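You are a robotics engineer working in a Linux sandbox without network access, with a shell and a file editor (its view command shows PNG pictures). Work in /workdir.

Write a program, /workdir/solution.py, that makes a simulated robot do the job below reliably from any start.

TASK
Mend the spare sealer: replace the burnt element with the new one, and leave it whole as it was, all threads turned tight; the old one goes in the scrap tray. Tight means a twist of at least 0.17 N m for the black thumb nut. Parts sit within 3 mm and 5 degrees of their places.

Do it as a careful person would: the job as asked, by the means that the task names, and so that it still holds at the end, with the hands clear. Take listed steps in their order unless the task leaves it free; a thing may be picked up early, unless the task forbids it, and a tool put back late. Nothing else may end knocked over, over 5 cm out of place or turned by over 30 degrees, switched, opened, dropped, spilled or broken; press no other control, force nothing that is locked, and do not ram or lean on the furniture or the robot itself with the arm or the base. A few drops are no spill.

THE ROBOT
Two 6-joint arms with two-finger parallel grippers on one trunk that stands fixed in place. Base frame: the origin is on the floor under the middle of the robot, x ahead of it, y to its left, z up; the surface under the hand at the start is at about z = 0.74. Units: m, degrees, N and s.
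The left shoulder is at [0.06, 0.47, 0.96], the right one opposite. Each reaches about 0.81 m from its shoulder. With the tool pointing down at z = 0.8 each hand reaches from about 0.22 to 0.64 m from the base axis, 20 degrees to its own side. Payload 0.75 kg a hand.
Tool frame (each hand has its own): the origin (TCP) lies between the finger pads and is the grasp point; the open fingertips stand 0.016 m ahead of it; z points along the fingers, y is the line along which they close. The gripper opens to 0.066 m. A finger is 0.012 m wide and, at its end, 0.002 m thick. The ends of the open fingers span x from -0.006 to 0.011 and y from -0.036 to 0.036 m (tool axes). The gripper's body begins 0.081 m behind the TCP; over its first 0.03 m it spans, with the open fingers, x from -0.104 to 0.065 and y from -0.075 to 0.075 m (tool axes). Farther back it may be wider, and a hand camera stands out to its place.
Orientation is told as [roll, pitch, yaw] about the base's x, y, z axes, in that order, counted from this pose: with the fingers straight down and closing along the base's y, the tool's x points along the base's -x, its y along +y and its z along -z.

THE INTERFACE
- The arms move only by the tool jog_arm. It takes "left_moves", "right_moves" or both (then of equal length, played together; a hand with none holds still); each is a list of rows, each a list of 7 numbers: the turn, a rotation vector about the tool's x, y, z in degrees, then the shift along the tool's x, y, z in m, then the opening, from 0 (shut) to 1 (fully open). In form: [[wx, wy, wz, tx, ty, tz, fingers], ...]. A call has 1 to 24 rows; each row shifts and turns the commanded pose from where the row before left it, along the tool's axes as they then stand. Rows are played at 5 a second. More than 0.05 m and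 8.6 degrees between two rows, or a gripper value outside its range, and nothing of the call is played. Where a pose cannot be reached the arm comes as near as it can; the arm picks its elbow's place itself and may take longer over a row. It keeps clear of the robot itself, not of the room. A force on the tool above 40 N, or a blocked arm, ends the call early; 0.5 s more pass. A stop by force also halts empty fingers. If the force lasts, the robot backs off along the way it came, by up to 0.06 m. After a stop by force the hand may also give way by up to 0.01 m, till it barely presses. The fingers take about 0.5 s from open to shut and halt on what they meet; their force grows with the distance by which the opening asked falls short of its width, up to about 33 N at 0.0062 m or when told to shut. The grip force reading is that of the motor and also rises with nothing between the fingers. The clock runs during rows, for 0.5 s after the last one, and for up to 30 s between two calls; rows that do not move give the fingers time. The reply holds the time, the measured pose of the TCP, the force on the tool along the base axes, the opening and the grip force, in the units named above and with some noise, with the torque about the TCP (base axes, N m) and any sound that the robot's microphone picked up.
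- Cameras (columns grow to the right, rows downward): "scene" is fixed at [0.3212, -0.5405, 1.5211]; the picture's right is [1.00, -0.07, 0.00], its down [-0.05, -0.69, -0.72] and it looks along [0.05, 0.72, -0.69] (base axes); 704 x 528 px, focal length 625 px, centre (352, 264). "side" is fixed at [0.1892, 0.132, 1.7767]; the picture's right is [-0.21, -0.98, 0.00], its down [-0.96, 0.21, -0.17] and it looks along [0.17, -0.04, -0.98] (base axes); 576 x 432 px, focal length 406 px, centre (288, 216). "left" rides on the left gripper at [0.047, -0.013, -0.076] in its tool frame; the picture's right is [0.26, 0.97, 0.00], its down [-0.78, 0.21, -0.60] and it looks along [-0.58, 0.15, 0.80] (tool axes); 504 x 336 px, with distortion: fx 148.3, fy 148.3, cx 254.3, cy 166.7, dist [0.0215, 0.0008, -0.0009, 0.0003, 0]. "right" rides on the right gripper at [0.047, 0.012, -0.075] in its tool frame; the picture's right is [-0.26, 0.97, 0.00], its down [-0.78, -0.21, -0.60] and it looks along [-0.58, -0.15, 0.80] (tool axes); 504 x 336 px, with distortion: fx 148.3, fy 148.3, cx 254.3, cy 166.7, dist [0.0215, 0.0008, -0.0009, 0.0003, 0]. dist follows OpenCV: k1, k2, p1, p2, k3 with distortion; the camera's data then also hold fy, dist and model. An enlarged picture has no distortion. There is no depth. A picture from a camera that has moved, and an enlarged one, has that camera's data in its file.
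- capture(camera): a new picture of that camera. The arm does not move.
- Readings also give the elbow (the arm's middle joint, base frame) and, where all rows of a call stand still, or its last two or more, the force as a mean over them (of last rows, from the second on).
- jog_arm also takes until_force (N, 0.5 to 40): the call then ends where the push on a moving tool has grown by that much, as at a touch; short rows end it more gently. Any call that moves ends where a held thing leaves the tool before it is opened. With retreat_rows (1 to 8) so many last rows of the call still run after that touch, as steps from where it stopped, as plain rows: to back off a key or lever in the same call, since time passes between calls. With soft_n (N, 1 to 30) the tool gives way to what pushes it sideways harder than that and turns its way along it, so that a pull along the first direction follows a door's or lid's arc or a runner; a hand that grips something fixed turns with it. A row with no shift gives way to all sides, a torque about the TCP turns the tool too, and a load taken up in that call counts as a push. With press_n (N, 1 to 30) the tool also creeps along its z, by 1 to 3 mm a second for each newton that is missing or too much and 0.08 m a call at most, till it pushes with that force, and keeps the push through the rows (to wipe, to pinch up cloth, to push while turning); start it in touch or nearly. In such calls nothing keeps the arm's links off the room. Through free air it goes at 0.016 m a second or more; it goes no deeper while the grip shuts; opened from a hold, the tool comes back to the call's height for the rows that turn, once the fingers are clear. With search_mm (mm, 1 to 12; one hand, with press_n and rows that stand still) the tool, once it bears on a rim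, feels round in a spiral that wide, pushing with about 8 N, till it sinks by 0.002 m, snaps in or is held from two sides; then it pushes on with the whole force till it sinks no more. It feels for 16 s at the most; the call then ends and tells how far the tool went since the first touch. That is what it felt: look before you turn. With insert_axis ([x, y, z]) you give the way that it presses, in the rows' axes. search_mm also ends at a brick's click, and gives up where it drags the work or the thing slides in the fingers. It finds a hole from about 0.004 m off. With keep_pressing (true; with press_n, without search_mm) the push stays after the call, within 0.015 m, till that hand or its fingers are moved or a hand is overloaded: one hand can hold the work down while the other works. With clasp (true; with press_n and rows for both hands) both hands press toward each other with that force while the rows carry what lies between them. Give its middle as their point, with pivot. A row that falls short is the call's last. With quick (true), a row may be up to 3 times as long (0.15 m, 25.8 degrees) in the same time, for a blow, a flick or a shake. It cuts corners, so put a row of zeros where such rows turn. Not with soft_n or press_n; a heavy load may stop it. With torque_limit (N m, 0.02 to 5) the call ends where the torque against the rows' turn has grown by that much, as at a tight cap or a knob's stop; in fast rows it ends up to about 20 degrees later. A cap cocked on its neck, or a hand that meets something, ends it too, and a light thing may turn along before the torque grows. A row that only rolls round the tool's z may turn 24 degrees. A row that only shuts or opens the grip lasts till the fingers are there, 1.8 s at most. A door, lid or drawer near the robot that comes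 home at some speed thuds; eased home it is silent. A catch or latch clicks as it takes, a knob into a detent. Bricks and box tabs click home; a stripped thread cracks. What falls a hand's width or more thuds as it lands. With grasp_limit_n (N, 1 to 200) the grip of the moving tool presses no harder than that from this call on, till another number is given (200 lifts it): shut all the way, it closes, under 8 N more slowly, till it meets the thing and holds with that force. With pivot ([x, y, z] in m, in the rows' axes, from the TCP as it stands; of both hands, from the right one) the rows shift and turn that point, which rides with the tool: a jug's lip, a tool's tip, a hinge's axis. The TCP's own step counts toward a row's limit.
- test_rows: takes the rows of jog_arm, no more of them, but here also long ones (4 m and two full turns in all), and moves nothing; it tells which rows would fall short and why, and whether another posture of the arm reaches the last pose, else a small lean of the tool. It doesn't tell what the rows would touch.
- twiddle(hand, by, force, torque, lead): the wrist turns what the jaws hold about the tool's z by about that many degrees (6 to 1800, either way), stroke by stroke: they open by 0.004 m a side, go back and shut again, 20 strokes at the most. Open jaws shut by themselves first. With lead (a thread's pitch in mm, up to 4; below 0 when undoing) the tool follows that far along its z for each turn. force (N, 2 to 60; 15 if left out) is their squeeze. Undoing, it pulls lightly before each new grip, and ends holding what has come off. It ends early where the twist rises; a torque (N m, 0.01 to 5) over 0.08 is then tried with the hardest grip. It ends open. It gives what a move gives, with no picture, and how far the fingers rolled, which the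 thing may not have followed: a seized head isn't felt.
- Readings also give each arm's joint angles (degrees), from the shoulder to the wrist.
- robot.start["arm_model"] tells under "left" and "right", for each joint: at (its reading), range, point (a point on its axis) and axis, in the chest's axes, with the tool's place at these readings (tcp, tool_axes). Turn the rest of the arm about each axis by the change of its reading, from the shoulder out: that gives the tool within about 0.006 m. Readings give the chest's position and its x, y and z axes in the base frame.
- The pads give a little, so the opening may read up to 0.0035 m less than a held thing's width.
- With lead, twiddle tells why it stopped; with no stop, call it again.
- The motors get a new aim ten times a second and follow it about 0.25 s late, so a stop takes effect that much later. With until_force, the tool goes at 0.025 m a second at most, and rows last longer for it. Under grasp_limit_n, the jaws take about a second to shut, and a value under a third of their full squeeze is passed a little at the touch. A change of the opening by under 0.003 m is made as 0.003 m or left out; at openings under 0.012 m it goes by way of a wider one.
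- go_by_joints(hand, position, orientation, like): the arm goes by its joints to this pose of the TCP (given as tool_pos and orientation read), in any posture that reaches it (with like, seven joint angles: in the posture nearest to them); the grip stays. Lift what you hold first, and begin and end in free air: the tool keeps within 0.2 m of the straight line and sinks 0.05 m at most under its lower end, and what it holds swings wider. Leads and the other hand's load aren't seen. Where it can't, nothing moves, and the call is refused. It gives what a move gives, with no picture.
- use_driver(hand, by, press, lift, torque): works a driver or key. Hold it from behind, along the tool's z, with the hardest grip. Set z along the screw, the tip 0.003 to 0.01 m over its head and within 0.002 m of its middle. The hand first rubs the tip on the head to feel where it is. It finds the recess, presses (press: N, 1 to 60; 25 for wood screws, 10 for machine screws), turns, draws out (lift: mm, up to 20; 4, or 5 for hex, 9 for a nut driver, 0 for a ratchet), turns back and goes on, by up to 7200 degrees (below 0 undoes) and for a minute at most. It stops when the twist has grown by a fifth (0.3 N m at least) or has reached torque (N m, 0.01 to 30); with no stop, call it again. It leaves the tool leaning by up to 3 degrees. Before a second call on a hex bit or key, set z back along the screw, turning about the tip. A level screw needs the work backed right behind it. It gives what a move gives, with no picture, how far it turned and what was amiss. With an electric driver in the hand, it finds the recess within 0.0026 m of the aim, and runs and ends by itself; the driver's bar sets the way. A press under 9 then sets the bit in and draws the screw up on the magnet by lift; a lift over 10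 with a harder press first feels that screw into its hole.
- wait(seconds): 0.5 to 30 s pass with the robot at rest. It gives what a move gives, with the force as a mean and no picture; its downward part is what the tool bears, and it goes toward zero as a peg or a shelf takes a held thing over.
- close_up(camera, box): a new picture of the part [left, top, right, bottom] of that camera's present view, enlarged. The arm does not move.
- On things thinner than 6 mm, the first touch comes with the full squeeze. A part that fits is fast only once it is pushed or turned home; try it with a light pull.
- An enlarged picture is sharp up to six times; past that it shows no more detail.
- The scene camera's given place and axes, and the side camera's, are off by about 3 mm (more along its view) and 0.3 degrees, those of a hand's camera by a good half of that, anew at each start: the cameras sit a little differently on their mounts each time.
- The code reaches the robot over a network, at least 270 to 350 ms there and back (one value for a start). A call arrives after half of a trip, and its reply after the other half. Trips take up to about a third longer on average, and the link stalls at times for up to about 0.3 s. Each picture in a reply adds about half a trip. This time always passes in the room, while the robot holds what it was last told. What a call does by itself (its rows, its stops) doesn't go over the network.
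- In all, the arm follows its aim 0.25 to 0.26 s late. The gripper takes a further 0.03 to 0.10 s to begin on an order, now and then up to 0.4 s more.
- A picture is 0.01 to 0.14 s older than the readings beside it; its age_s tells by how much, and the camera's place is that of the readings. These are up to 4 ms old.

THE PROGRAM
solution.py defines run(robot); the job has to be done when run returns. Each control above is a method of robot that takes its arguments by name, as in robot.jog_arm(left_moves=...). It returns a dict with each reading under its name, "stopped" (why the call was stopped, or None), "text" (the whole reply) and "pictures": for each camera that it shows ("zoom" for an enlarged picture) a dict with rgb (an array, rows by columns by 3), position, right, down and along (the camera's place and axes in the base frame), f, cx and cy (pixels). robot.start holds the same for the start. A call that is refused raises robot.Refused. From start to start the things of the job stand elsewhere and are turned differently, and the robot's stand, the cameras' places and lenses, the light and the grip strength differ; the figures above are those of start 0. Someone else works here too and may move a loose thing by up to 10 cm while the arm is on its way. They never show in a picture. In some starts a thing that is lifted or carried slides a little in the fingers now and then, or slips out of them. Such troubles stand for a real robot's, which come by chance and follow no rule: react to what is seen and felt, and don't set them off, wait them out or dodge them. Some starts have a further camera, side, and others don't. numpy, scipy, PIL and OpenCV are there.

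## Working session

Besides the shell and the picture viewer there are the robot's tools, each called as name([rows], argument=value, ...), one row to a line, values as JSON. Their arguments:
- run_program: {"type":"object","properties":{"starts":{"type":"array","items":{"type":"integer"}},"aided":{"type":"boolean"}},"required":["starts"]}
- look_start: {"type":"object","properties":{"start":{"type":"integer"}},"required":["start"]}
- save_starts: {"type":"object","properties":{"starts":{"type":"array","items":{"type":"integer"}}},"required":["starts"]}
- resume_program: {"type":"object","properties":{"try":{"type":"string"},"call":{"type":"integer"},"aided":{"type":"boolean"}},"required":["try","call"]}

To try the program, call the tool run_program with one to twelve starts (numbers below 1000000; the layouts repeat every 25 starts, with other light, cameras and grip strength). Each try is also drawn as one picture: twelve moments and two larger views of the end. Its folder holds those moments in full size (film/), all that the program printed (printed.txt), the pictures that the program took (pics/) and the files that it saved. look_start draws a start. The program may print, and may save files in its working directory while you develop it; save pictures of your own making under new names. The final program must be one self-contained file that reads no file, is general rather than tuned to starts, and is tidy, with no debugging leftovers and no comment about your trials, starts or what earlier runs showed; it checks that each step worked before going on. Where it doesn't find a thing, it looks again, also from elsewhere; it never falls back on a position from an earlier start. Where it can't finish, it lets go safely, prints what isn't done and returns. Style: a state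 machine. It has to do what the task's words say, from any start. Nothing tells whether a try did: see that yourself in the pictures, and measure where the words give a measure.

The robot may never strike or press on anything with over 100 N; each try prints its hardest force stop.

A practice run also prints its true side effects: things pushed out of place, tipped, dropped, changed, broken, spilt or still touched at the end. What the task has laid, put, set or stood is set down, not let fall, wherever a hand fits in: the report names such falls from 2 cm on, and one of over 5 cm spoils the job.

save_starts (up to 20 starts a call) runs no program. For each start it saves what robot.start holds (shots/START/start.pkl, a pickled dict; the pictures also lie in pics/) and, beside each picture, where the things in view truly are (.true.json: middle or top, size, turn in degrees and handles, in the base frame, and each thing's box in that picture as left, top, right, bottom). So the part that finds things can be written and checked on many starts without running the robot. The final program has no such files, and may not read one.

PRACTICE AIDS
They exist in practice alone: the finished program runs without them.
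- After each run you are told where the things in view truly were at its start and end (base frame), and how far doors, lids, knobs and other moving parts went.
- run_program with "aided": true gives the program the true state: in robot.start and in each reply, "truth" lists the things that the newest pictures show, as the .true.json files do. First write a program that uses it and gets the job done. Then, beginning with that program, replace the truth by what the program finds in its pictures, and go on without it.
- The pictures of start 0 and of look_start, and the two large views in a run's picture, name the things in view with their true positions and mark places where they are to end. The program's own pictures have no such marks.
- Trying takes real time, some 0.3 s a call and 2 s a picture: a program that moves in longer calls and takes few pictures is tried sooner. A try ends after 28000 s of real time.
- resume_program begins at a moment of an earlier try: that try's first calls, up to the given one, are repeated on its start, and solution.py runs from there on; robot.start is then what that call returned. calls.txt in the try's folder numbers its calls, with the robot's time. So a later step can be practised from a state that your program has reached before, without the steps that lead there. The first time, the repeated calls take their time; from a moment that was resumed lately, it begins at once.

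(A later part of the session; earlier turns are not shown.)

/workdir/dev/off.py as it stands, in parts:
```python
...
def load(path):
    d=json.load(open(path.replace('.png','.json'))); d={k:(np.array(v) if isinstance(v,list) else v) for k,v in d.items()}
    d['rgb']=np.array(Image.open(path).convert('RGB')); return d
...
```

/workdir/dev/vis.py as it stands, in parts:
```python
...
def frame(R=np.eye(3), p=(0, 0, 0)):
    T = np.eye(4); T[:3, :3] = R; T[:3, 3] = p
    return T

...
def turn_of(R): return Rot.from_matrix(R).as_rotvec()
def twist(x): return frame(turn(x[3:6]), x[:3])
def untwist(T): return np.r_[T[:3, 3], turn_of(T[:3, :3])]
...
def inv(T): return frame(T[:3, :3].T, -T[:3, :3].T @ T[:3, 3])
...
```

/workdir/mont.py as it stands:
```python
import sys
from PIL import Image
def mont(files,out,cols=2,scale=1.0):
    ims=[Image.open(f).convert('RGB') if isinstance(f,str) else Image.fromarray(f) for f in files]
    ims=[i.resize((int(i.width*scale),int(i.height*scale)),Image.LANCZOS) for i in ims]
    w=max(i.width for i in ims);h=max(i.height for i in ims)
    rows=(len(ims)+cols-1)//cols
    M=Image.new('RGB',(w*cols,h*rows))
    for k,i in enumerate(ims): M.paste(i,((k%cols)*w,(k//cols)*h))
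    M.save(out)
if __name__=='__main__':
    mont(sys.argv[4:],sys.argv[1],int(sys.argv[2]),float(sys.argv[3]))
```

```bash
cd /workdir; python3 - <<'EOF'
import pickle
L=pickle.load(open('runs/007_start11/log.pkl','rb'))
prev=None
for i,(n,k,r,p) in enumerate(L):
    if 56<=i<=66:
        print(i,n,r.get('time_s'),r.get('left_tool_pos'),r.get('left_orientation'),r.get('left_contact_force'),r['stopped'],[ (t['name'][:7],t['centre']) for t in r.get('truth',[]) if t['name'] in('spare sealer','scrap tray') and 'centre' in t],[a for a in r if not a.startswith(('left','right','chest')) and a not in('text','truth','stopped','time_s')])
EOF
ls runs/007_start11/film; python3 mont.py /tmp/a.png 2 1 runs/007_start11/pics/068_zoom.png runs/007_start11/pics/072_zoom.png
```

```text
56 close_up None None None None None [('spare s', [0.467, -0.069, 0.796]), ('scrap t', [0.589, -0.103, 0.753])] ['1.01 times; it has an f, cx and cy of its own']
57 close_up None None None None None [('spare s', [0.467, -0.069, 0.796]), ('scrap t', [0.589, -0.103, 0.753])] ['2.01 times; it has an f, cx and cy of its own']
58 jog_arm 74.0 [0.4235, -0.0245, 0.8998] [-38.9, -6.9, 27.1] [7.9, -17.4, 6.7] None [('spare s', [0.495, -0.059, 0.796]), ('scrap t', [0.6, -0.099, 0.753])] []
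59 close_up None None None None None [('spare s', [0.497, -0.059, 0.796]), ('scrap t', [0.604, -0.098, 0.753])] ['1.01 times; it has an f, cx and cy of its own']
60 close_up None None None None None [('spare s', [0.497, -0.059, 0.796]), ('scrap t', [0.604, -0.098, 0.753])] ['2.01 times; it has an f, cx and cy of its own']
61 jog_arm 77.9 [0.4355, -0.0657, 0.8858] [-8.6, -37.8, -38.5] [-10.2, 13.9, 0.7] None [('spare s', [0.498, -0.059, 0.796]), ('scrap t', [0.604, -0.098, 0.753])] []
62 close_up None None None None None [('spare s', [0.498, -0.059, 0.796]), ('scrap t', [0.604, -0.098, 0.753])] ['1.01 times; it has an f, cx and cy of its own']
63 close_up None None None None None [('spare s', [0.498, -0.059, 0.796]), ('scrap t', [0.604, -0.098, 0.753])] ['2.01 times; it has an f, cx and cy of its own']
64 jog_arm 80.2 [0.4404, -0.076, 0.8749] [-12.2, -31.2, -40.4] [-12.3, 16.0, -0.6] None [('spare s', [0.498, -0.059, 0.796]), ('scrap t', [0.604, -0.098, 0.753])] []
65 jog_arm 81.5 [0.4358, -0.0688, 0.8732] [-8.0, -36.9, -39.8] [12.0, -15.1, -3.0] None [('spare s', [0.498, -0.059, 0.796]), ('scrap t', [0.604, -0.098, 0.753])] []
66 close_up None None None None None [('spare s', [0.498, -0.059, 0.796]), ('scrap t', [0.604, -0.098, 0.753])] ['1.01 times; it has an f, cx and cy of its own']
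00_0s.png
01_15s.png
02_31s.png
03_43s.png
04_63s.png
05_74s.png
06_91s.png
07_105s.png
08_127s.png
09_145s.png
10_171s.png
11_186s.png
```

View /tmp/a.png

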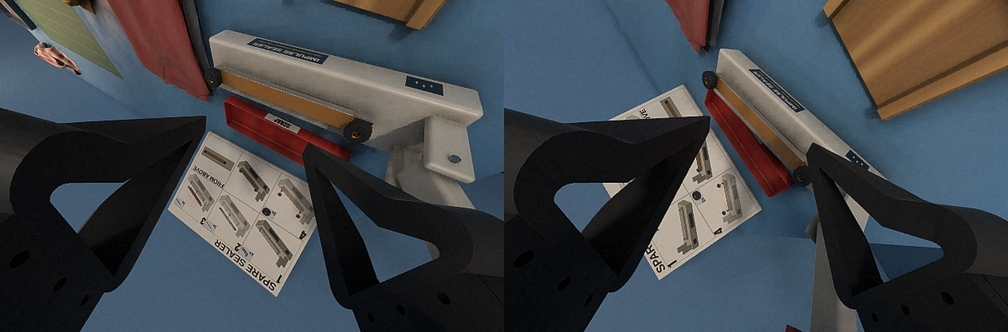

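```bash
cd /workdir; cat > an5.py <<'EOF'
exec(open('dev/cal.py').read())
from scipy.optimize import least_squares
res=pickle.load(open('res7.pkl','rb'))
for s in res:
    st=pickle.load(open(f'shots/{s}/start.pkl','rb'))
    for h in('left','right'):
        K=Kin(st,h); R=[r for r in res[s] if r['h']==h and r['cnt']>0.74*r['tot'] and (s!=11 or r['sc'][0][0]<0.47)]
        if len(R)<8: continue
        for r in R:
            r['q']=K.ik(r['tool'][:3,3],r['tool'][:3,:3],r['q'])[0]; r['mount']=inv(r['tool'])@r['read']
            r['W']=np.linalg.cholesky(np.linalg.inv(r['C']+np.diag([.0002**2]*3+[.001**2]*3))).T
            r['fk']=frame(*K.fk(r['q'])[::-1])
        def f(x,raw=False):
            out=[]
            for r in R:
                T=r['tool']@inv(r['fk'])@frame(*K.fk(r['q']+x[:6])[::-1])
                cam=twist(np.r_[x[12:15]/1000,0,0,x[15]/57.3])@T@twist(x[6:12]*np.r_[[.001]*3,[1/57.3]*3])@r['mount']
                if raw:
                    a,b=r['cam']@inv(r['mount']),cam@inv(r['mount'])
                    out.append(np.r_[(a[:3,3]-b[:3,3])*1000,turn_of(a[:3,:3]@b[:3,:3].T)*57.3])
                else: out.append(r['W']@untwist(inv(cam)@r['cam']))
            if raw: return np.array(out)
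            return np.r_[np.concatenate(out),x/np.r_[[4]*6,[2]*3,[.2]*3,[.5]*3,.1]]
        o=least_squares(f,np.zeros(16),loss='soft_l1')
        e=f(o.x,True)
        print(s,h,len(R),'dq',o.x[:6].round(2),'mount',o.x[6:12].round(1),o.x[12:].round(1),'rms',np.sqrt((e**2).mean(0)).round(2))
        if s==5: 
            for r,x in zip(R,e): print('    ',x.round(1),r['q'].round(0))
EOF
time python3 an5.py
```

```text
1 left 20 dq [-1.08 -0.82  0.83  3.65 -0.45 -0.37] mount [-0.9 -0.5  1.   0.1  0.6  0. ] [ 0.3  3.3  0.3 -0.1] rms [0.76 1.12 0.79 0.34 0.26 0.22]
1 right 20 dq [-1.62 -0.29 -0.06  3.38  1.5  -2.46] mount [-1.2 -1.7  4.3 -0.1  0.1 -0. ] [ 0.3 -1.1 -0.2  0.1] rms [0.96 2.26 1.4  0.41 0.61 0.11]
5 left 17 dq [-0.79  0.19 -0.24  2.49  0.31  1.93] mount [ 1.6  1.4 -1.4  0.3  0.  -0. ] [-0.2  0.9  0.1  0.1] rms [0.46 0.86 0.69 0.19 0.19 0.06]
     [-1.1 -0.6  0.1  0.2 -0.4  0. ] [50. 46. 46. -1. 81. 27.]
     [ 0.3  0.3  0.3 -0.1 -0.1 -0. ] [ 44.  43.  59.   4.  76. -12.]
     [-0.1 -0.3 -1.1 -0.  -0.1 -0.1] [ 50.  55.  31.   5.  75. -12.]
     [-0.1 -0.4 -0.6 -0.  -0.1 -0. ] [ 50.  55.  32.   5.  74. -12.]
     [ 0.2 -1.1 -1.3  0.1 -0.1 -0.1] [ 50.  55.  32.   5.  74. -12.]
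     [ 0.5 -2.9 -1.6  0.5  0.   0.1] [ 49.  45.  48.  -1.  76. -26.]
     [ 0.2 -0.   1.2 -0.   0.1 -0. ] [53. 43. 65. -4. 49. 66.]
     [-0.5 -0.5 -0.2  0.2 -0.3  0.1] [54. 48. 46. -1. 67. 74.]
     [ 0.   0.4 -0.2 -0.1  0.1 -0.1] [54. 50. 45. -1. 66. 74.]
     [-0.2 -0.5 -0.3  0.3 -0.2  0.1] [54. 50. 44. -1. 67. 74.]
     [-1.1 -0.8  0.2  0.2 -0.4  0.1] [51. 49. 42. -2. 79. 41.]
     [ 0.3 -0.  -0.3 -0.2 -0.   0. ] [48. 48. 51. -1. 77. 77.]
     [ 0.3  0.4  0.3 -0.2  0.1 -0.1] [51. 48. 55. -5. 59. 11.]
     [0.3 0.3 0.2 0.  0.2 0.1] [51. 48. 54. -4. 59. 10.]
     [ 0.3  0.5  0.3 -0.2  0.1 -0.1] [52. 46. 55. -5. 59. 11.]
     [ 0.1  0.1 -0.1 -0.1 -0.   0.1] [50. 40. 60.  3. 52. 25.]
     [ 0.3  0.2  0.2 -0.   0.   0. ] [49. 41. 61.  1. 64. 21.]
5 right 20 dq [-1.66 -0.2   0.57  3.14  0.75 -2.37] mount [-0.9  0.4  0.3  0.1  0.1 -0. ] [ 0.5 -1.3 -0.2  0.2] rms [0.5  0.66 0.55 0.32 0.24 0.12]
     [ 0.4 -0.6 -1.1  0.5  0.   0.1] [53. 42. 65. -5. 32. -1.]
     [-0.7 -0.2 -0.4  0.2 -0.2  0.1] [49. 37. 59. -2. 71. 34.]
     [ 0.1 -0.5 -0.8  0.2 -0.2  0.1] [48. 40. 50. -0. 84. 49.]
     [-0.7  0.  -0.  -0.2 -0.2 -0. ] [52. 45. 50. -0. 72. 75.]
     [-0.7  0.3 -0.  -0.2 -0.2 -0. ] [52. 45. 50.  0. 72. 76.]
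     [-0.3 -0.2 -0.3 -0.1 -0.1  0. ] [53. 45. 51. -0. 71. 75.]
     [ 0.2 -0.2 -0.  -0.   0.1  0. ] [ 52.  44.  64.   3.  46. -10.]
     [-0.3  0.4  0.1 -0.2 -0.2 -0. ] [ 48.  36.  67.  -2.  58. -11.]
     [-0.6 -0.2  0.1  0.1 -0.1  0. ] [50. 45. 50. -1. 68. 38.]
     [ 0.3  0.5 -0.5  0.1  0.1  0.1] [52. 45. 62.  2. 35. 23.]
     [ 0.3 -0.2 -0.2  0.1  0.3  0. ] [52. 44. 63.  2. 35. 23.]
     [ 0.6 -0.1  0.1  0.   0.3 -0. ] [52. 47. 61.  3. 36. 22.]
     [ 0.1  0.5  0.3 -0.2  0.3 -0.1] [54. 46. 61.  1. 41. 40.]
     [-0.  -0.  -0.  -0.  -0.2 -0. ] [ 49.  40.  60.   1.  64. -36.]
     [ 0.3 -0.7  0.1  0.   0.3  0. ] [55. 43. 63.  4. 36. 13.]
     [-0.1  1.8  1.7 -0.6  0.3 -0.3] [51. 42. 63. -3. 67. 78.]
     [ 0.9  1.7  0.2 -0.9  0.4 -0.3] [50. 41. 63. -2. 67. 77.]
     [ 0.6  0.7  0.7 -0.4  0.1 -0.2] [51. 41. 63. -3. 67. 78.]
     [-0.6 -0.1 -0.3  0.2 -0.1  0. ] [47. 38. 60.  2. 65. 39.]
     [-0.9  0.1 -0.  -0.  -0.4 -0. ] [46. 36. 60.  3. 70. -3.]
7 left 18 dq [-1.05  0.12 -0.21  1.13  1.95 -1.57] mount [-0.   0.7 -0.8  0.4  0.2  0. ] [ 0.5  0.3  0.4 -0.7] rms [0.97 3.46 1.21 1.06 0.36 0.29]
7 right 16 dq [-0.25 -0.93  0.66  1.14 -0.38 -0.54] mount [-0.8  0.5  4.  -0.2 -0.  -0. ] [ 0.1 -0.3 -0.2  0. ] rms [0.92 1.7  0.91 0.62 0.66 0.37]
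11 left 14 dq [-0.04  0.02  0.95  1.91 -3.2  -1.17] mount [-3.7 -1.2 -0.4  0.  -0.1  0. ] [-0.4 -0.3  1.9  0.4] rms [0.5  2.39 0.67 0.14 0.16 0.1 ]
real	0m12.955s
user	0m12.988s
sys	0m0.079s
```

```bash
cd /workdir && ls -la . dev runs && wc -l dev/*.py && cat dev/base.py dev/kin.py
```

```text
.:
total 228
drwxr-xr-x  7 agent agent   4096 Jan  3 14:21 .
drwxr-xr-x 22 root  root    4096 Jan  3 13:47 ..
-rw-r--r--  1 agent agent    610 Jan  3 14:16 D.pkl
-rw-r--r--  1 agent agent    692 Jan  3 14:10 an1.py
-rw-r--r--  1 agent agent    714 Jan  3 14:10 an2.py
-rw-r--r--  1 agent agent    959 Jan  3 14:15 an3.py
-rw-r--r--  1 agent agent   2577 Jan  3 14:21 an4.py
-rw-r--r--  1 agent agent   1572 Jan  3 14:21 an5.py
drwxr-xr-x  2 agent agent   4096 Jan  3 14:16 dev
-rw-r--r--  1 agent agent    904 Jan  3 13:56 lay.py
-rw-r--r--  1 agent agent    570 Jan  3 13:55 mont.py
drwxr-xr-x  2 agent agent   4096 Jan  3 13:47 pics
-rw-r--r--  1 agent agent 160545 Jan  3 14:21 res7.pkl
drwxr-xr-x 12 agent agent   4096 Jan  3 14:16 runs
drwxr-xr-x 14 agent agent   4096 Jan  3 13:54 shots
-rw-r--r--  1 agent agent   5267 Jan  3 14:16 solution.py
drwxr-xr-x  3 agent agent   4096 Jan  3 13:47 start0

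dev:
total 52
drwxr-xr-x 2 agent agent 4096 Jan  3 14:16 .
drwxr-xr-x 7 agent agent 4096 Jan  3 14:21 ..
-rw-r--r-- 1 agent agent 3827 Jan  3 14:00 base.py
-rw-r--r-- 1 agent agent 3534 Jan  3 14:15 cal.py
-rw-r--r-- 1 agent agent  933 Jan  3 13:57 e1.py
-rw-r--r-- 1 agent agent  919 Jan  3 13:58 e2.py
-rw-r--r-- 1 agent agent  905 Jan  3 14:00 e3.py
-rw-r--r-- 1 agent agent  858 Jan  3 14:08 e4.py
-rw-r--r-- 1 agent agent 1440 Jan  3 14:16 e5.py
-rw-r--r-- 1 agent agent 1664 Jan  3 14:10 kin.py
-rw-r--r-- 1 agent agent 1312 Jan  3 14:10 off.py
-rw-r--r-- 1 agent agent 5113 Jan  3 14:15 vis.py

runs:
total 48
drwxr-xr-x 12 agent agent 4096 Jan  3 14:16 .
drwxr-xr-x  7 agent agent 4096 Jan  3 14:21 ..
drwxr-xr-x  4 agent agent 4096 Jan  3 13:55 002_start0
drwxr-xr-x  4 agent agent 4096 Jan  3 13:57 003_start0
drwxr-xr-x  4 agent agent 4096 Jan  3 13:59 004_start4
drwxr-xr-x  4 agent agent 4096 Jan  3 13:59 004_start9
drwxr-xr-x  4 agent agent 4096 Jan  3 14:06 005_start4
drwxr-xr-x  4 agent agent 4096 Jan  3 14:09 006_start4
drwxr-xr-x  4 agent agent 4096 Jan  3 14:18 007_start1
drwxr-xr-x  4 agent agent 4096 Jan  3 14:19 007_start11
drwxr-xr-x  4 agent agent 4096 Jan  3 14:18 007_start5
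drwxr-xr-x  4 agent agent 4096 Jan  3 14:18 007_start7
   69 dev/base.py
   56 dev/cal.py
   20 dev/e1.py
   19 dev/e2.py
   23 dev/e3.py
   16 dev/e4.py
   30 dev/e5.py
   34 dev/kin.py
   22 dev/off.py
  108 dev/vis.py
  397 total
import numpy as np, pickle, time, cv2
from scipy.spatial.transform import Rotation as Rot
np.set_printoptions(precision=4,suppress=True,linewidth=160)
R0=np.diag([-1.,1,-1])
def rpy(o): return Rot.from_euler('xyz',o,degrees=True).as_matrix()@R0
def torpy(R): return Rot.from_matrix(R@R0).as_euler('xyz',degrees=True)
def rv(v): return Rot.from_rotvec(v,degrees=True).as_matrix()
class Bot:
    def __init__(s,robot):
        s.r=robot; s.last=dict(robot.start); s.log=[]; s.n=0
        s.cmd={h:s.pose(h) for h in('left','right')}
        s.open={h:min(1,s.last[h+'_grip_width']/0.066) for h in('left','right')}
    def pose(s,h): return np.array(s.last[h+'_tool_pos']),rpy(s.last[h+'_orientation'])
    def call(s,name,**k):
        t=time.time(); r=getattr(s.r,name)(**k); s.n+=1
        s.last.update(r)
        s.log.append((name,k,{a:b for a,b in r.items() if a!='pictures'},{c:{a:b for a,b in p.items() if a!='rgb'} for c,p in r.get('pictures',{}).items()}))
        s.dt=time.time()-t
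        return r
    def show(s,h,tag=''):
        L=s.last
        print(s.n,tag,'t',L['time_s'],'pos',L[h+'_tool_pos'],'o',L[h+'_orientation'],'cmd',s.cmd[h][0],torpy(s.cmd[h][1]).round(1),'F',L[h+'_contact_force'],'T',L[h+'_wrist_torque'],'w',L[h+'_grip_width'],L[h+'_grasp_force'],'q',L[h+'_joint angles'],'stop',L.get('stopped'),list(L.get('pictures',{})),round(s.dt,1))
    def rows(s,h,p,R,g=None,step=0.02,ang=8,hold=0):
        p0,Rc=s.cmd[h]; g=s.open[h] if g is None else g
        w=Rot.from_matrix(Rc.T@R).as_rotvec(degrees=True)
        n=int(max(1,np.ceil(np.linalg.norm(p-p0)/step),np.ceil(np.linalg.norm(w)/ang)))
        rows=[]
        for i in range(n):
            rows.append([*(w/n),*(Rc.T@(p-p0)/n),g]); Rc=Rc@rv(w/n)
        rows+=[[0,0,0,0,0,0,g]]*hold
        return [[float(x) for x in r] for r in rows]
    def move(s,h,p,R=None,g=None,step=0.02,ang=8,hold=0,**k):
        p=np.array(p,float); R=s.cmd[h][1] if R is None else R
        rows=s.rows(h,p,R,g,step,ang,hold)
        for i in range(0,len(rows),24): r=s.call('jog_arm',**{h+'_moves':rows[i:i+24]},**k)
        s.cmd[h]=(p,R)
        if g is not None: s.open[h]=g
        s.show(h,'move'); return r
    def save(s): pickle.dump(s.log,open('log.pkl','wb'))
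def project(pic,P):
    P=np.asarray(P,float)-np.array(pic['position'])
    x,y,z=P@np.array(pic['right']),P@np.array(pic['down']),P@np.array(pic['along'])
    x=x/z;y=y/z
    if 'dist' in pic:
        k1,k2,p1,p2,k3=pic['dist']; r=x*x+y*y; s=1+k1*r+k2*r*r+k3*r**3
        x,y=x*s+2*p1*x*y+p2*(r+2*x*x),y*s+p1*(r+2*y*y)+2*p2*x*y
    return np.stack([pic['f']*x+pic['cx'],pic.get('fy',pic['f'])*y+pic['cy']],-1)
def zoom_at(b,cam,pic,P,k):
    H,W=pic['rgb'].shape[:2]; u,v=project(pic,P); w,h=W/k,H/k
    l=np.clip(u-w/2,0,W-w); t=np.clip(v-h/2,0,H-h)
    return b.call('close_up',camera=cam,box=[float(l),float(t),float(l+w),float(t+h)])['pictures']['zoom']
def truth(r,name): return [t for t in r['truth'] if t['name']==name and 'centre' in t]
def settle(b,h,p,R,tol=0.0005,n=5,gain=1.0,g=None):
    p=np.array(p,float)
    b.move(h,p,R,g=g,hold=2)
    for i in range(n):
        q,Q=b.pose(h); e=p-q; w=Rot.from_matrix(R@Q.T).as_rotvec(degrees=True)
        print('   err',(e*1000).round(1),w.round(1))
        if np.linalg.norm(e)<tol and np.linalg.norm(w)<0.5: break
        b.move(h,b.cmd[h][0]+gain*e,rv(gain*w)@b.cmd[h][1],hold=2)
def sealer(robot):
    S=truth(robot.start,'jaw cover')[0]; c=np.array(S['centre']); c[2]=0.74
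    N=sorted([np.array(t['centre']) for t in truth(robot.start,'black thumb nut')],key=lambda p:-p[1])
    u=N[1]-N[0]; u/=np.linalg.norm(u); v=np.array([-u[1],u[0],0])
    return c,u,v,np.degrees(np.arctan2(u[1],u[0])),N
def snap(b,h,P=None,k=3):
    pic=b.call('capture',camera=h)['pictures'][h]
    if P is not None: zoom_at(b,h,pic,P,k)
    return pic
class Kin:
    """Six-joint model of one arm, from robot.start["arm_model"]."""
    def __init__(self, start, hand):
        m = start["arm_model"][hand]
        use = [i for i, a in enumerate(m["axis"]) if np.linalg.norm(a) > 0.5]
        self.use = use
        chest, axes = np.array(start["chest position"]), np.array(start["chest axes"]).T
        self.at = np.array(m["at"])[use]
        self.range = np.array(m["range"])[use]
        self.point = np.array(m["point"])[use] @ axes.T + chest
        self.axis = np.array(m["axis"])[use] @ axes.T
        self.axis /= np.linalg.norm(self.axis, axis=1)[:, None]
        self.tcp = axes @ np.array(m["tcp"]) + chest
        self.rot = Rot.from_matrix(axes @ np.array(m["tool_axes"]).T).as_matrix()
    def fk(self, q, jac=False):
        R, t = np.eye(3), np.zeros(3)
        ax, pt = [], []
        for a, p, d in zip(self.axis, self.point, np.radians(q - self.at)):
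            ax.append(R @ a); pt.append(R @ p + t)
            Q = cv2.Rodrigues(a * d)[0]
            t = t + R @ (p - Q @ p); R = R @ Q
        p = R @ self.tcp + t
        if not jac: return p, R @ self.rot
        ax, pt = np.array(ax), np.array(pt)
        return p, R @ self.rot, np.vstack([np.cross(ax, p - pt).T, ax.T]), pt
    def ik(self, p, R, q):
        q = np.array(q, float)
        for _ in range(40):
            p1, R1, J, _ = self.fk(q, True)
            e = np.r_[p - p1, cv2.Rodrigues(R @ R1.T)[0].ravel()]
            if np.abs(e).max() < 1e-6: break
            d = np.degrees(np.linalg.solve(J.T @ J + 1e-6 * np.eye(6), J.T @ e))
            q += d * min(1, 15 / np.abs(d).max())
        return q, np.abs(e).max() < 1e-4
```

```bash
cd /workdir && cat dev/vis.py dev/cal.py dev/off.py
```

```text
EX, EY, EZ = np.eye(3)
LUM, WARM, SAT, GOLD = np.eye(4)

def unit(v):
    v = np.asarray(v, float)
    return v / np.linalg.norm(v, axis=-1, keepdims=True)

def frame(R=np.eye(3), p=(0, 0, 0)):
    T = np.eye(4); T[:3, :3] = R; T[:3, 3] = p
    return T

def turn(w): return cv2.Rodrigues(np.asarray(w, float))[0]
def turn_of(R): return Rot.from_matrix(R).as_rotvec()
def twist(x): return frame(turn(x[3:6]), x[:3])
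def untwist(T): return np.r_[T[:3, 3], turn_of(T[:3, :3])]
def flat(x, y, yaw, z): return frame(turn(EZ * yaw), (x, y, z))
def inv(T): return frame(T[:3, :3].T, -T[:3, :3].T @ T[:3, 3])
def apply(T, P): return np.asarray(P) @ T[:3, :3].T + T[:3, 3]

class View:
    def __init__(self, pic):
        self.rgb = np.asarray(pic["rgb"])
        self.f, self.c = pic["f"], np.array([pic["cx"], pic["cy"]]) - 0.5
        R = np.array([pic["right"], pic["down"], pic["along"]]).T
        self.pose = frame(Rot.from_matrix(R).as_matrix(), pic["position"])
        self.size = np.array(self.rgb.shape[1::-1])
        lg = np.log(cv2.GaussianBlur(self.rgb.astype(np.float32), (0, 0), 0.7) + 12)
        r, g, b = lg[..., 0], lg[..., 1], lg[..., 2]
        self.maps = np.dstack([(r + g + b) / 3, r - b, np.hypot(r - b, 1.15 * (g - (r + b) / 2)), g - b])
        self.mask = np.ones(self.rgb.shape[:2], np.uint8)
    def pixels(self, P):
        return P[..., :2] / np.maximum(P[..., 2:], 1e-3) * self.f + self.c
    def sees(self, uv, margin=2):
        ok = ((uv > margin) & (uv < self.size - 1 - margin)).all(-1)
        i = np.clip(uv, 0, self.size - 1).astype(int)
        return ok & (self.mask[i[..., 1], i[..., 0]] > 0)
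    def at(self, uv):
        uv = uv.astype(np.float32)
        return cv2.remap(self.maps, uv[..., 0], uv[..., 1], cv2.INTER_LINEAR, borderMode=cv2.BORDER_REPLICATE)

def edge(P, tangent, out, rise, weight=1.0):
    """Rows of: point, tangent, outward direction, what rises outward, weight."""
    P = np.atleast_2d(P); n = len(P)
    return np.hstack([P] + [np.broadcast_to(v, (n, k)) for v, k in ((tangent, 3), (out, 3), (rise, 4), (weight, 1))])

def line(a, b, out, rise, n, weight=1.0):
    a, b = np.array(a, float), np.array(b, float)
    return edge(a + ((np.arange(n) + 0.5) / n)[:, None] * (b - a), unit(b - a), out, rise, weight)

def arc(centre, r, rise, n, mid=0.0, half=np.pi, weight=1.0):
    a = mid + half * ((np.arange(n) + 0.5) * 2 / n - 1)
    out = np.c_[np.cos(a), np.sin(a), 0 * a]
    return edge(np.asarray(centre) + r * out, np.cross(EZ, out), out, rise, weight)

def rounded_outline(lo, hi, r, eye, rise, pitch):
    lo, hi = np.array(lo) + r, np.array(hi) - r
    rows = []
    for k in range(3):
        i, j = (k + 1) % 3, (k + 2) % 3
        for si in (-1, 1):
            for sj in (-1, 1):
                a = np.array(lo); a[i] = (lo, hi)[si > 0][i]; a[j] = (lo, hi)[sj > 0][j]
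                d = eye - a; d[k] = 0; dist = np.linalg.norm(d); d /= dist
                axis = np.eye(3)[k]
                for s in (-1, 1):
                    n = s * np.cross(axis, d) * np.sqrt(max(0, 1 - (r / dist) ** 2)) + d * r / dist
                    if n[i] * si >= 0 and n[j] * sj >= 0:
                        b = a.copy(); b[k] = hi[k]
                        rows.append(line(a + r * n, b + r * n, n, rise, max(2, round((hi[k] - lo[k]) / pitch))))
    return np.vstack(rows)

def hidden(P, eye, lo, hi):
    """Which points lie behind the box, as seen from eye."""
    d = P - eye; d = np.where(np.abs(d) < 1e-9, 1e-9, d)
    t0, t1 = (np.array(lo) - eye) / d, (np.array(hi) - eye) / d
    near, far = np.minimum(t0, t1).max(1), np.maximum(t0, t1).min(1)
    return (near < far) & (near < 1) & (far > 0)

def normals(view, T, E):
    P = apply(T, E[:, :3]); uv = view.pixels(P)
    t = view.pixels(P + 1e-4 * E[:, 3:6] @ T[:3, :3].T) - uv
    o = view.pixels(P + 1e-4 * E[:, 6:9] @ T[:3, :3].T) - uv
    t /= np.linalg.norm(t, axis=1, keepdims=True) + 1e-12
    n = np.c_[t[:, 1], -t[:, 0]]
    n *= np.where((n * o).sum(1) < 0, -1, 1)[:, None]
    return uv, n, t, (P[:, 2] > 0.02) & view.sees(uv)

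def profiles(view, uv, n, t, rise, reach):
    s = np.arange(-reach - 1, reach + 2)
    at = uv[:, None] + s[None, :, None] * n[:, None]
    v = sum(view.at(at + k * t[:, None]) for k in (-2, 0, 2)) / 3
    v = (v * rise[:, None]).sum(-1)
    g = v[:, 2:] - v[:, :-2]
    return np.where(view.sees(at[:, 1:-1], 0), g, 0)

def match(view, T, E, reach, floor=0.09):
    """Find each model edge in the picture, within reach pixels along its normal."""
    uv, n, t, ok = normals(view, T, E)
    E, uv, n, t = E[ok], uv[ok], n[ok], t[ok]
    if not len(E): return E, uv, n, np.zeros(0, bool)
    g = profiles(view, uv, n, t, E[:, 9:13], reach + 1)
    s = np.arange(-reach, reach + 1)
    mid = g[:, 1:-1]
    peak = (mid >= g[:, :-2]) & (mid >= g[:, 2:])
    k = (np.where(peak, mid, 0) * (1 - 0.5 * (s / reach) ** 2)).argmax(1)
    i = np.arange(len(E)); a, b, c = g[i, k], g[i, k + 1], g[i, k + 2]
    off = s[k] + np.clip(0.5 * (c - a) / np.maximum(2 * b - a - c, 1e-6), -0.5, 0.5)
    return E, uv + off[:, None] * n, n, peak[i, k] & (b > floor)
exec(open('/workdir/dev/off.py').read()); exec(open('/workdir/dev/vis.py').read())
D=dict(bx0=-.175,bx1=.125,by=.036,bz0=.004,bz1=.048,br=.004,cz=.0665,cy=.009,cx=.092,nz=.081,nr=.012,nb=.069,ring=.0038,lx0=-.035,lx1=.065,lz0=.012,lz1=.038,sx0=-.145,sx1=-.115,sz0=.014,sz1=.036)
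def nut_edges(D,c,eye):
    d=eye-c; a=np.arctan2(d[1],d[0]); half=np.arccos(min(1,D['nr']/np.hypot(*d[:2])))
    c=np.array(c,float)
    E=[arc(c+EZ*D['nz'],D['ring'],-GOLD,16),arc(c+EZ*D['nz'],D['nr'],LUM,16,a+np.pi,np.pi-half,0.5)]
    return np.vstack(E)
def sealer_edges(D,eye):
    E=[rounded_outline((D['bx0'],-D['by'],D['bz0']),(D['bx1'],D['by'],D['bz1']),D['br'],eye,SAT,0.0049)]
    for s in(-1,1):
        E.append(line((-.085,s*D['cy'],D['cz']),(.085,s*D['cy'],D['cz']),s*EY,-WARM,40))
    if eye[1]<-0.045:
        for p in'ls':
            x0,x1,z0,z1=[D[p+k] for k in('x0','x1','z0','z1')]; y=-D['by']
            E+=[line((x0,y,z0),(x1,y,z0),-EZ,LUM,8),line((x0,y,z1),(x1,y,z1),EZ,LUM,8),line((x0,y,z0),(x0,y,z1),-EX,LUM,4),line((x1,y,z0),(x1,y,z1),EX,LUM,4)]
    E=np.vstack(E); P=E[:,:3]
    hid=hidden(P,eye,(-.176,-.026,.048),(-.142,.026,.113))|hidden(P,eye,(-.3,-.018,.1),(-.14,.018,.36))|hidden(P,eye,(-.11,-.0085,.048),(.11,.0085,.066))
    for s in(-1,1): hid|=hidden(P,eye,(s*.1-.012,-.012,.068),(s*.1+.012,.012,.081))
    E[hid,13]=0
    return np.vstack([E]+[nut_edges(D,(s*.1,0,0),eye) for s in(-1,1)])
def draw(view,T,E,img=None,found=None,k=1):
    img=cv2.resize(view.rgb,None,fx=k,fy=k,interpolation=cv2.INTER_CUBIC) if img is None else img
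    uv,n,t,ok=normals(view,T,E)
    for p,tt in zip(uv[ok&(E[:,13]>0)],t[ok&(E[:,13]>0)]):
        a=((p+0.5)*k-0.5-tt*2)*16; b=((p+0.5)*k-0.5+tt*2)*16
        cv2.line(img,tuple(a.astype(int).tolist()),tuple(b.astype(int).tolist()),(0,255,0),1,cv2.LINE_AA,4)
    return img
def darkmask(v):
    m=(cv2.GaussianBlur(v.rgb,(0,0),1).max(-1)<62).astype(np.uint8)
    n,l,s,_=cv2.connectedComponentsWithStats(cv2.morphologyEx(m,cv2.MORPH_OPEN,np.ones((5,5))))
    big=np.isin(l,[i for i in range(1,n) if s[i,4]>6000]).astype(np.uint8)
    v.mask=1-cv2.dilate(big,np.ones((7,7)))
def bundle(groups,D,keys,model,reaches=(25,15,8,5,3,3,2,2),verbose=True):
    # groups: list of dict(views,T (camera<-object)), each with own pose
    from scipy.optimize import least_squares
    for reach in reaches:
        M=[]
        for g in groups:
            eye=inv(g['T'])[:3,3]; g['eye']=eye; E=model(D,eye); E=np.c_[E,np.arange(len(E))]; E=E[E[:,13]>0]
            for v in g['views']:
                e,uv,n,ok=match(v,g['T'],E,reach); M.append((g,v,e[ok,14].astype(int),e[ok,13],uv[ok],n[ok]))
        ks=keys if reach<=8 else []
        def res(x):
            D2=dict(D); D2.update({k:D[k]+x[6*len(groups)+i] for i,k in enumerate(ks)}); out=[]
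            for i,g in enumerate(groups):
                g['E']=model(D2,g['eye']); g['T2']=g['T']@twist(x[6*i:6*i+6])
            for g,v,idx,w,uv,n in M:
                out.append(((v.pixels(apply(g['T2'],g['E'][np.minimum(idx,len(g['E'])-1),:3]))-uv)*n).sum(1)*w)
            pr=np.r_[np.tile([100,100,100,10,10,10],len(groups)),np.full(len(ks),500)]*x
            return np.r_[np.concatenate(out),pr]
        r=least_squares(res,np.zeros(6*len(groups)+len(ks)),loss='cauchy',f_scale=reach/4,x_scale=1e-3,max_nfev=8,diff_step=None)
        res(r.x)
        for g in groups: g['T']=g['T2']
        for i,k in enumerate(ks): D[k]+=r.x[6*len(groups)+i]
        if verbose: print(reach,len(r.fun),np.median(np.abs(r.fun)).round(2))
    return D
import json,glob,os,sys
from PIL import Image
exec(open('/workdir/dev/base.py').read()); exec(open('/workdir/dev/kin.py').read())
def load(path):
    d=json.load(open(path.replace('.png','.json'))); d={k:(np.array(v) if isinstance(v,list) else v) for k,v in d.items()}
    d['rgb']=np.array(Image.open(path).convert('RGB')); return d
def ray(pic,uv):
    d=np.array([(uv[0]-pic['cx'])/pic['f'],(uv[1]-pic['cy'])/pic['f'],1])
    return np.array([pic['right'],pic['down'],pic['along']]).T@d
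def ortho(pic,o,ex,ey,xr,yr,res):
    xs=np.arange(xr[0],xr[1],res); ys=np.arange(yr[1],yr[0],-res)
    X,Y=np.meshgrid(xs,ys); P=o+X[...,None]*ex+Y[...,None]*ey
    uv=project(pic,P).astype(np.float32)-0.5
    return cv2.remap(pic['rgb'],uv[...,0],uv[...,1],cv2.INTER_CUBIC)
def grid(img,xr,yr,res,step=0.01):
    img=img.copy()
    for x in np.arange(np.ceil(xr[0]/step)*step,xr[1],step):
        i=int(round((x-xr[0])/res)); cv2.line(img,(i,0),(i,img.shape[0]),(0,255,0),1) if 0 else None
        img[::6,min(i,img.shape[1]-1)]=(0,255,0); cv2.putText(img,'%d'%round(x*1000),(i+2,12),0,0.4,(255,255,0))
    for y in np.arange(np.ceil(yr[0]/step)*step,yr[1],step):
        j=int(round((yr[1]-y)/res)); img[min(j,img.shape[0]-1),::6]=(0,255,0); cv2.putText(img,'%d'%round(y*1000),(2,j-2),0,0.4,(255,255,0))
    return img
```

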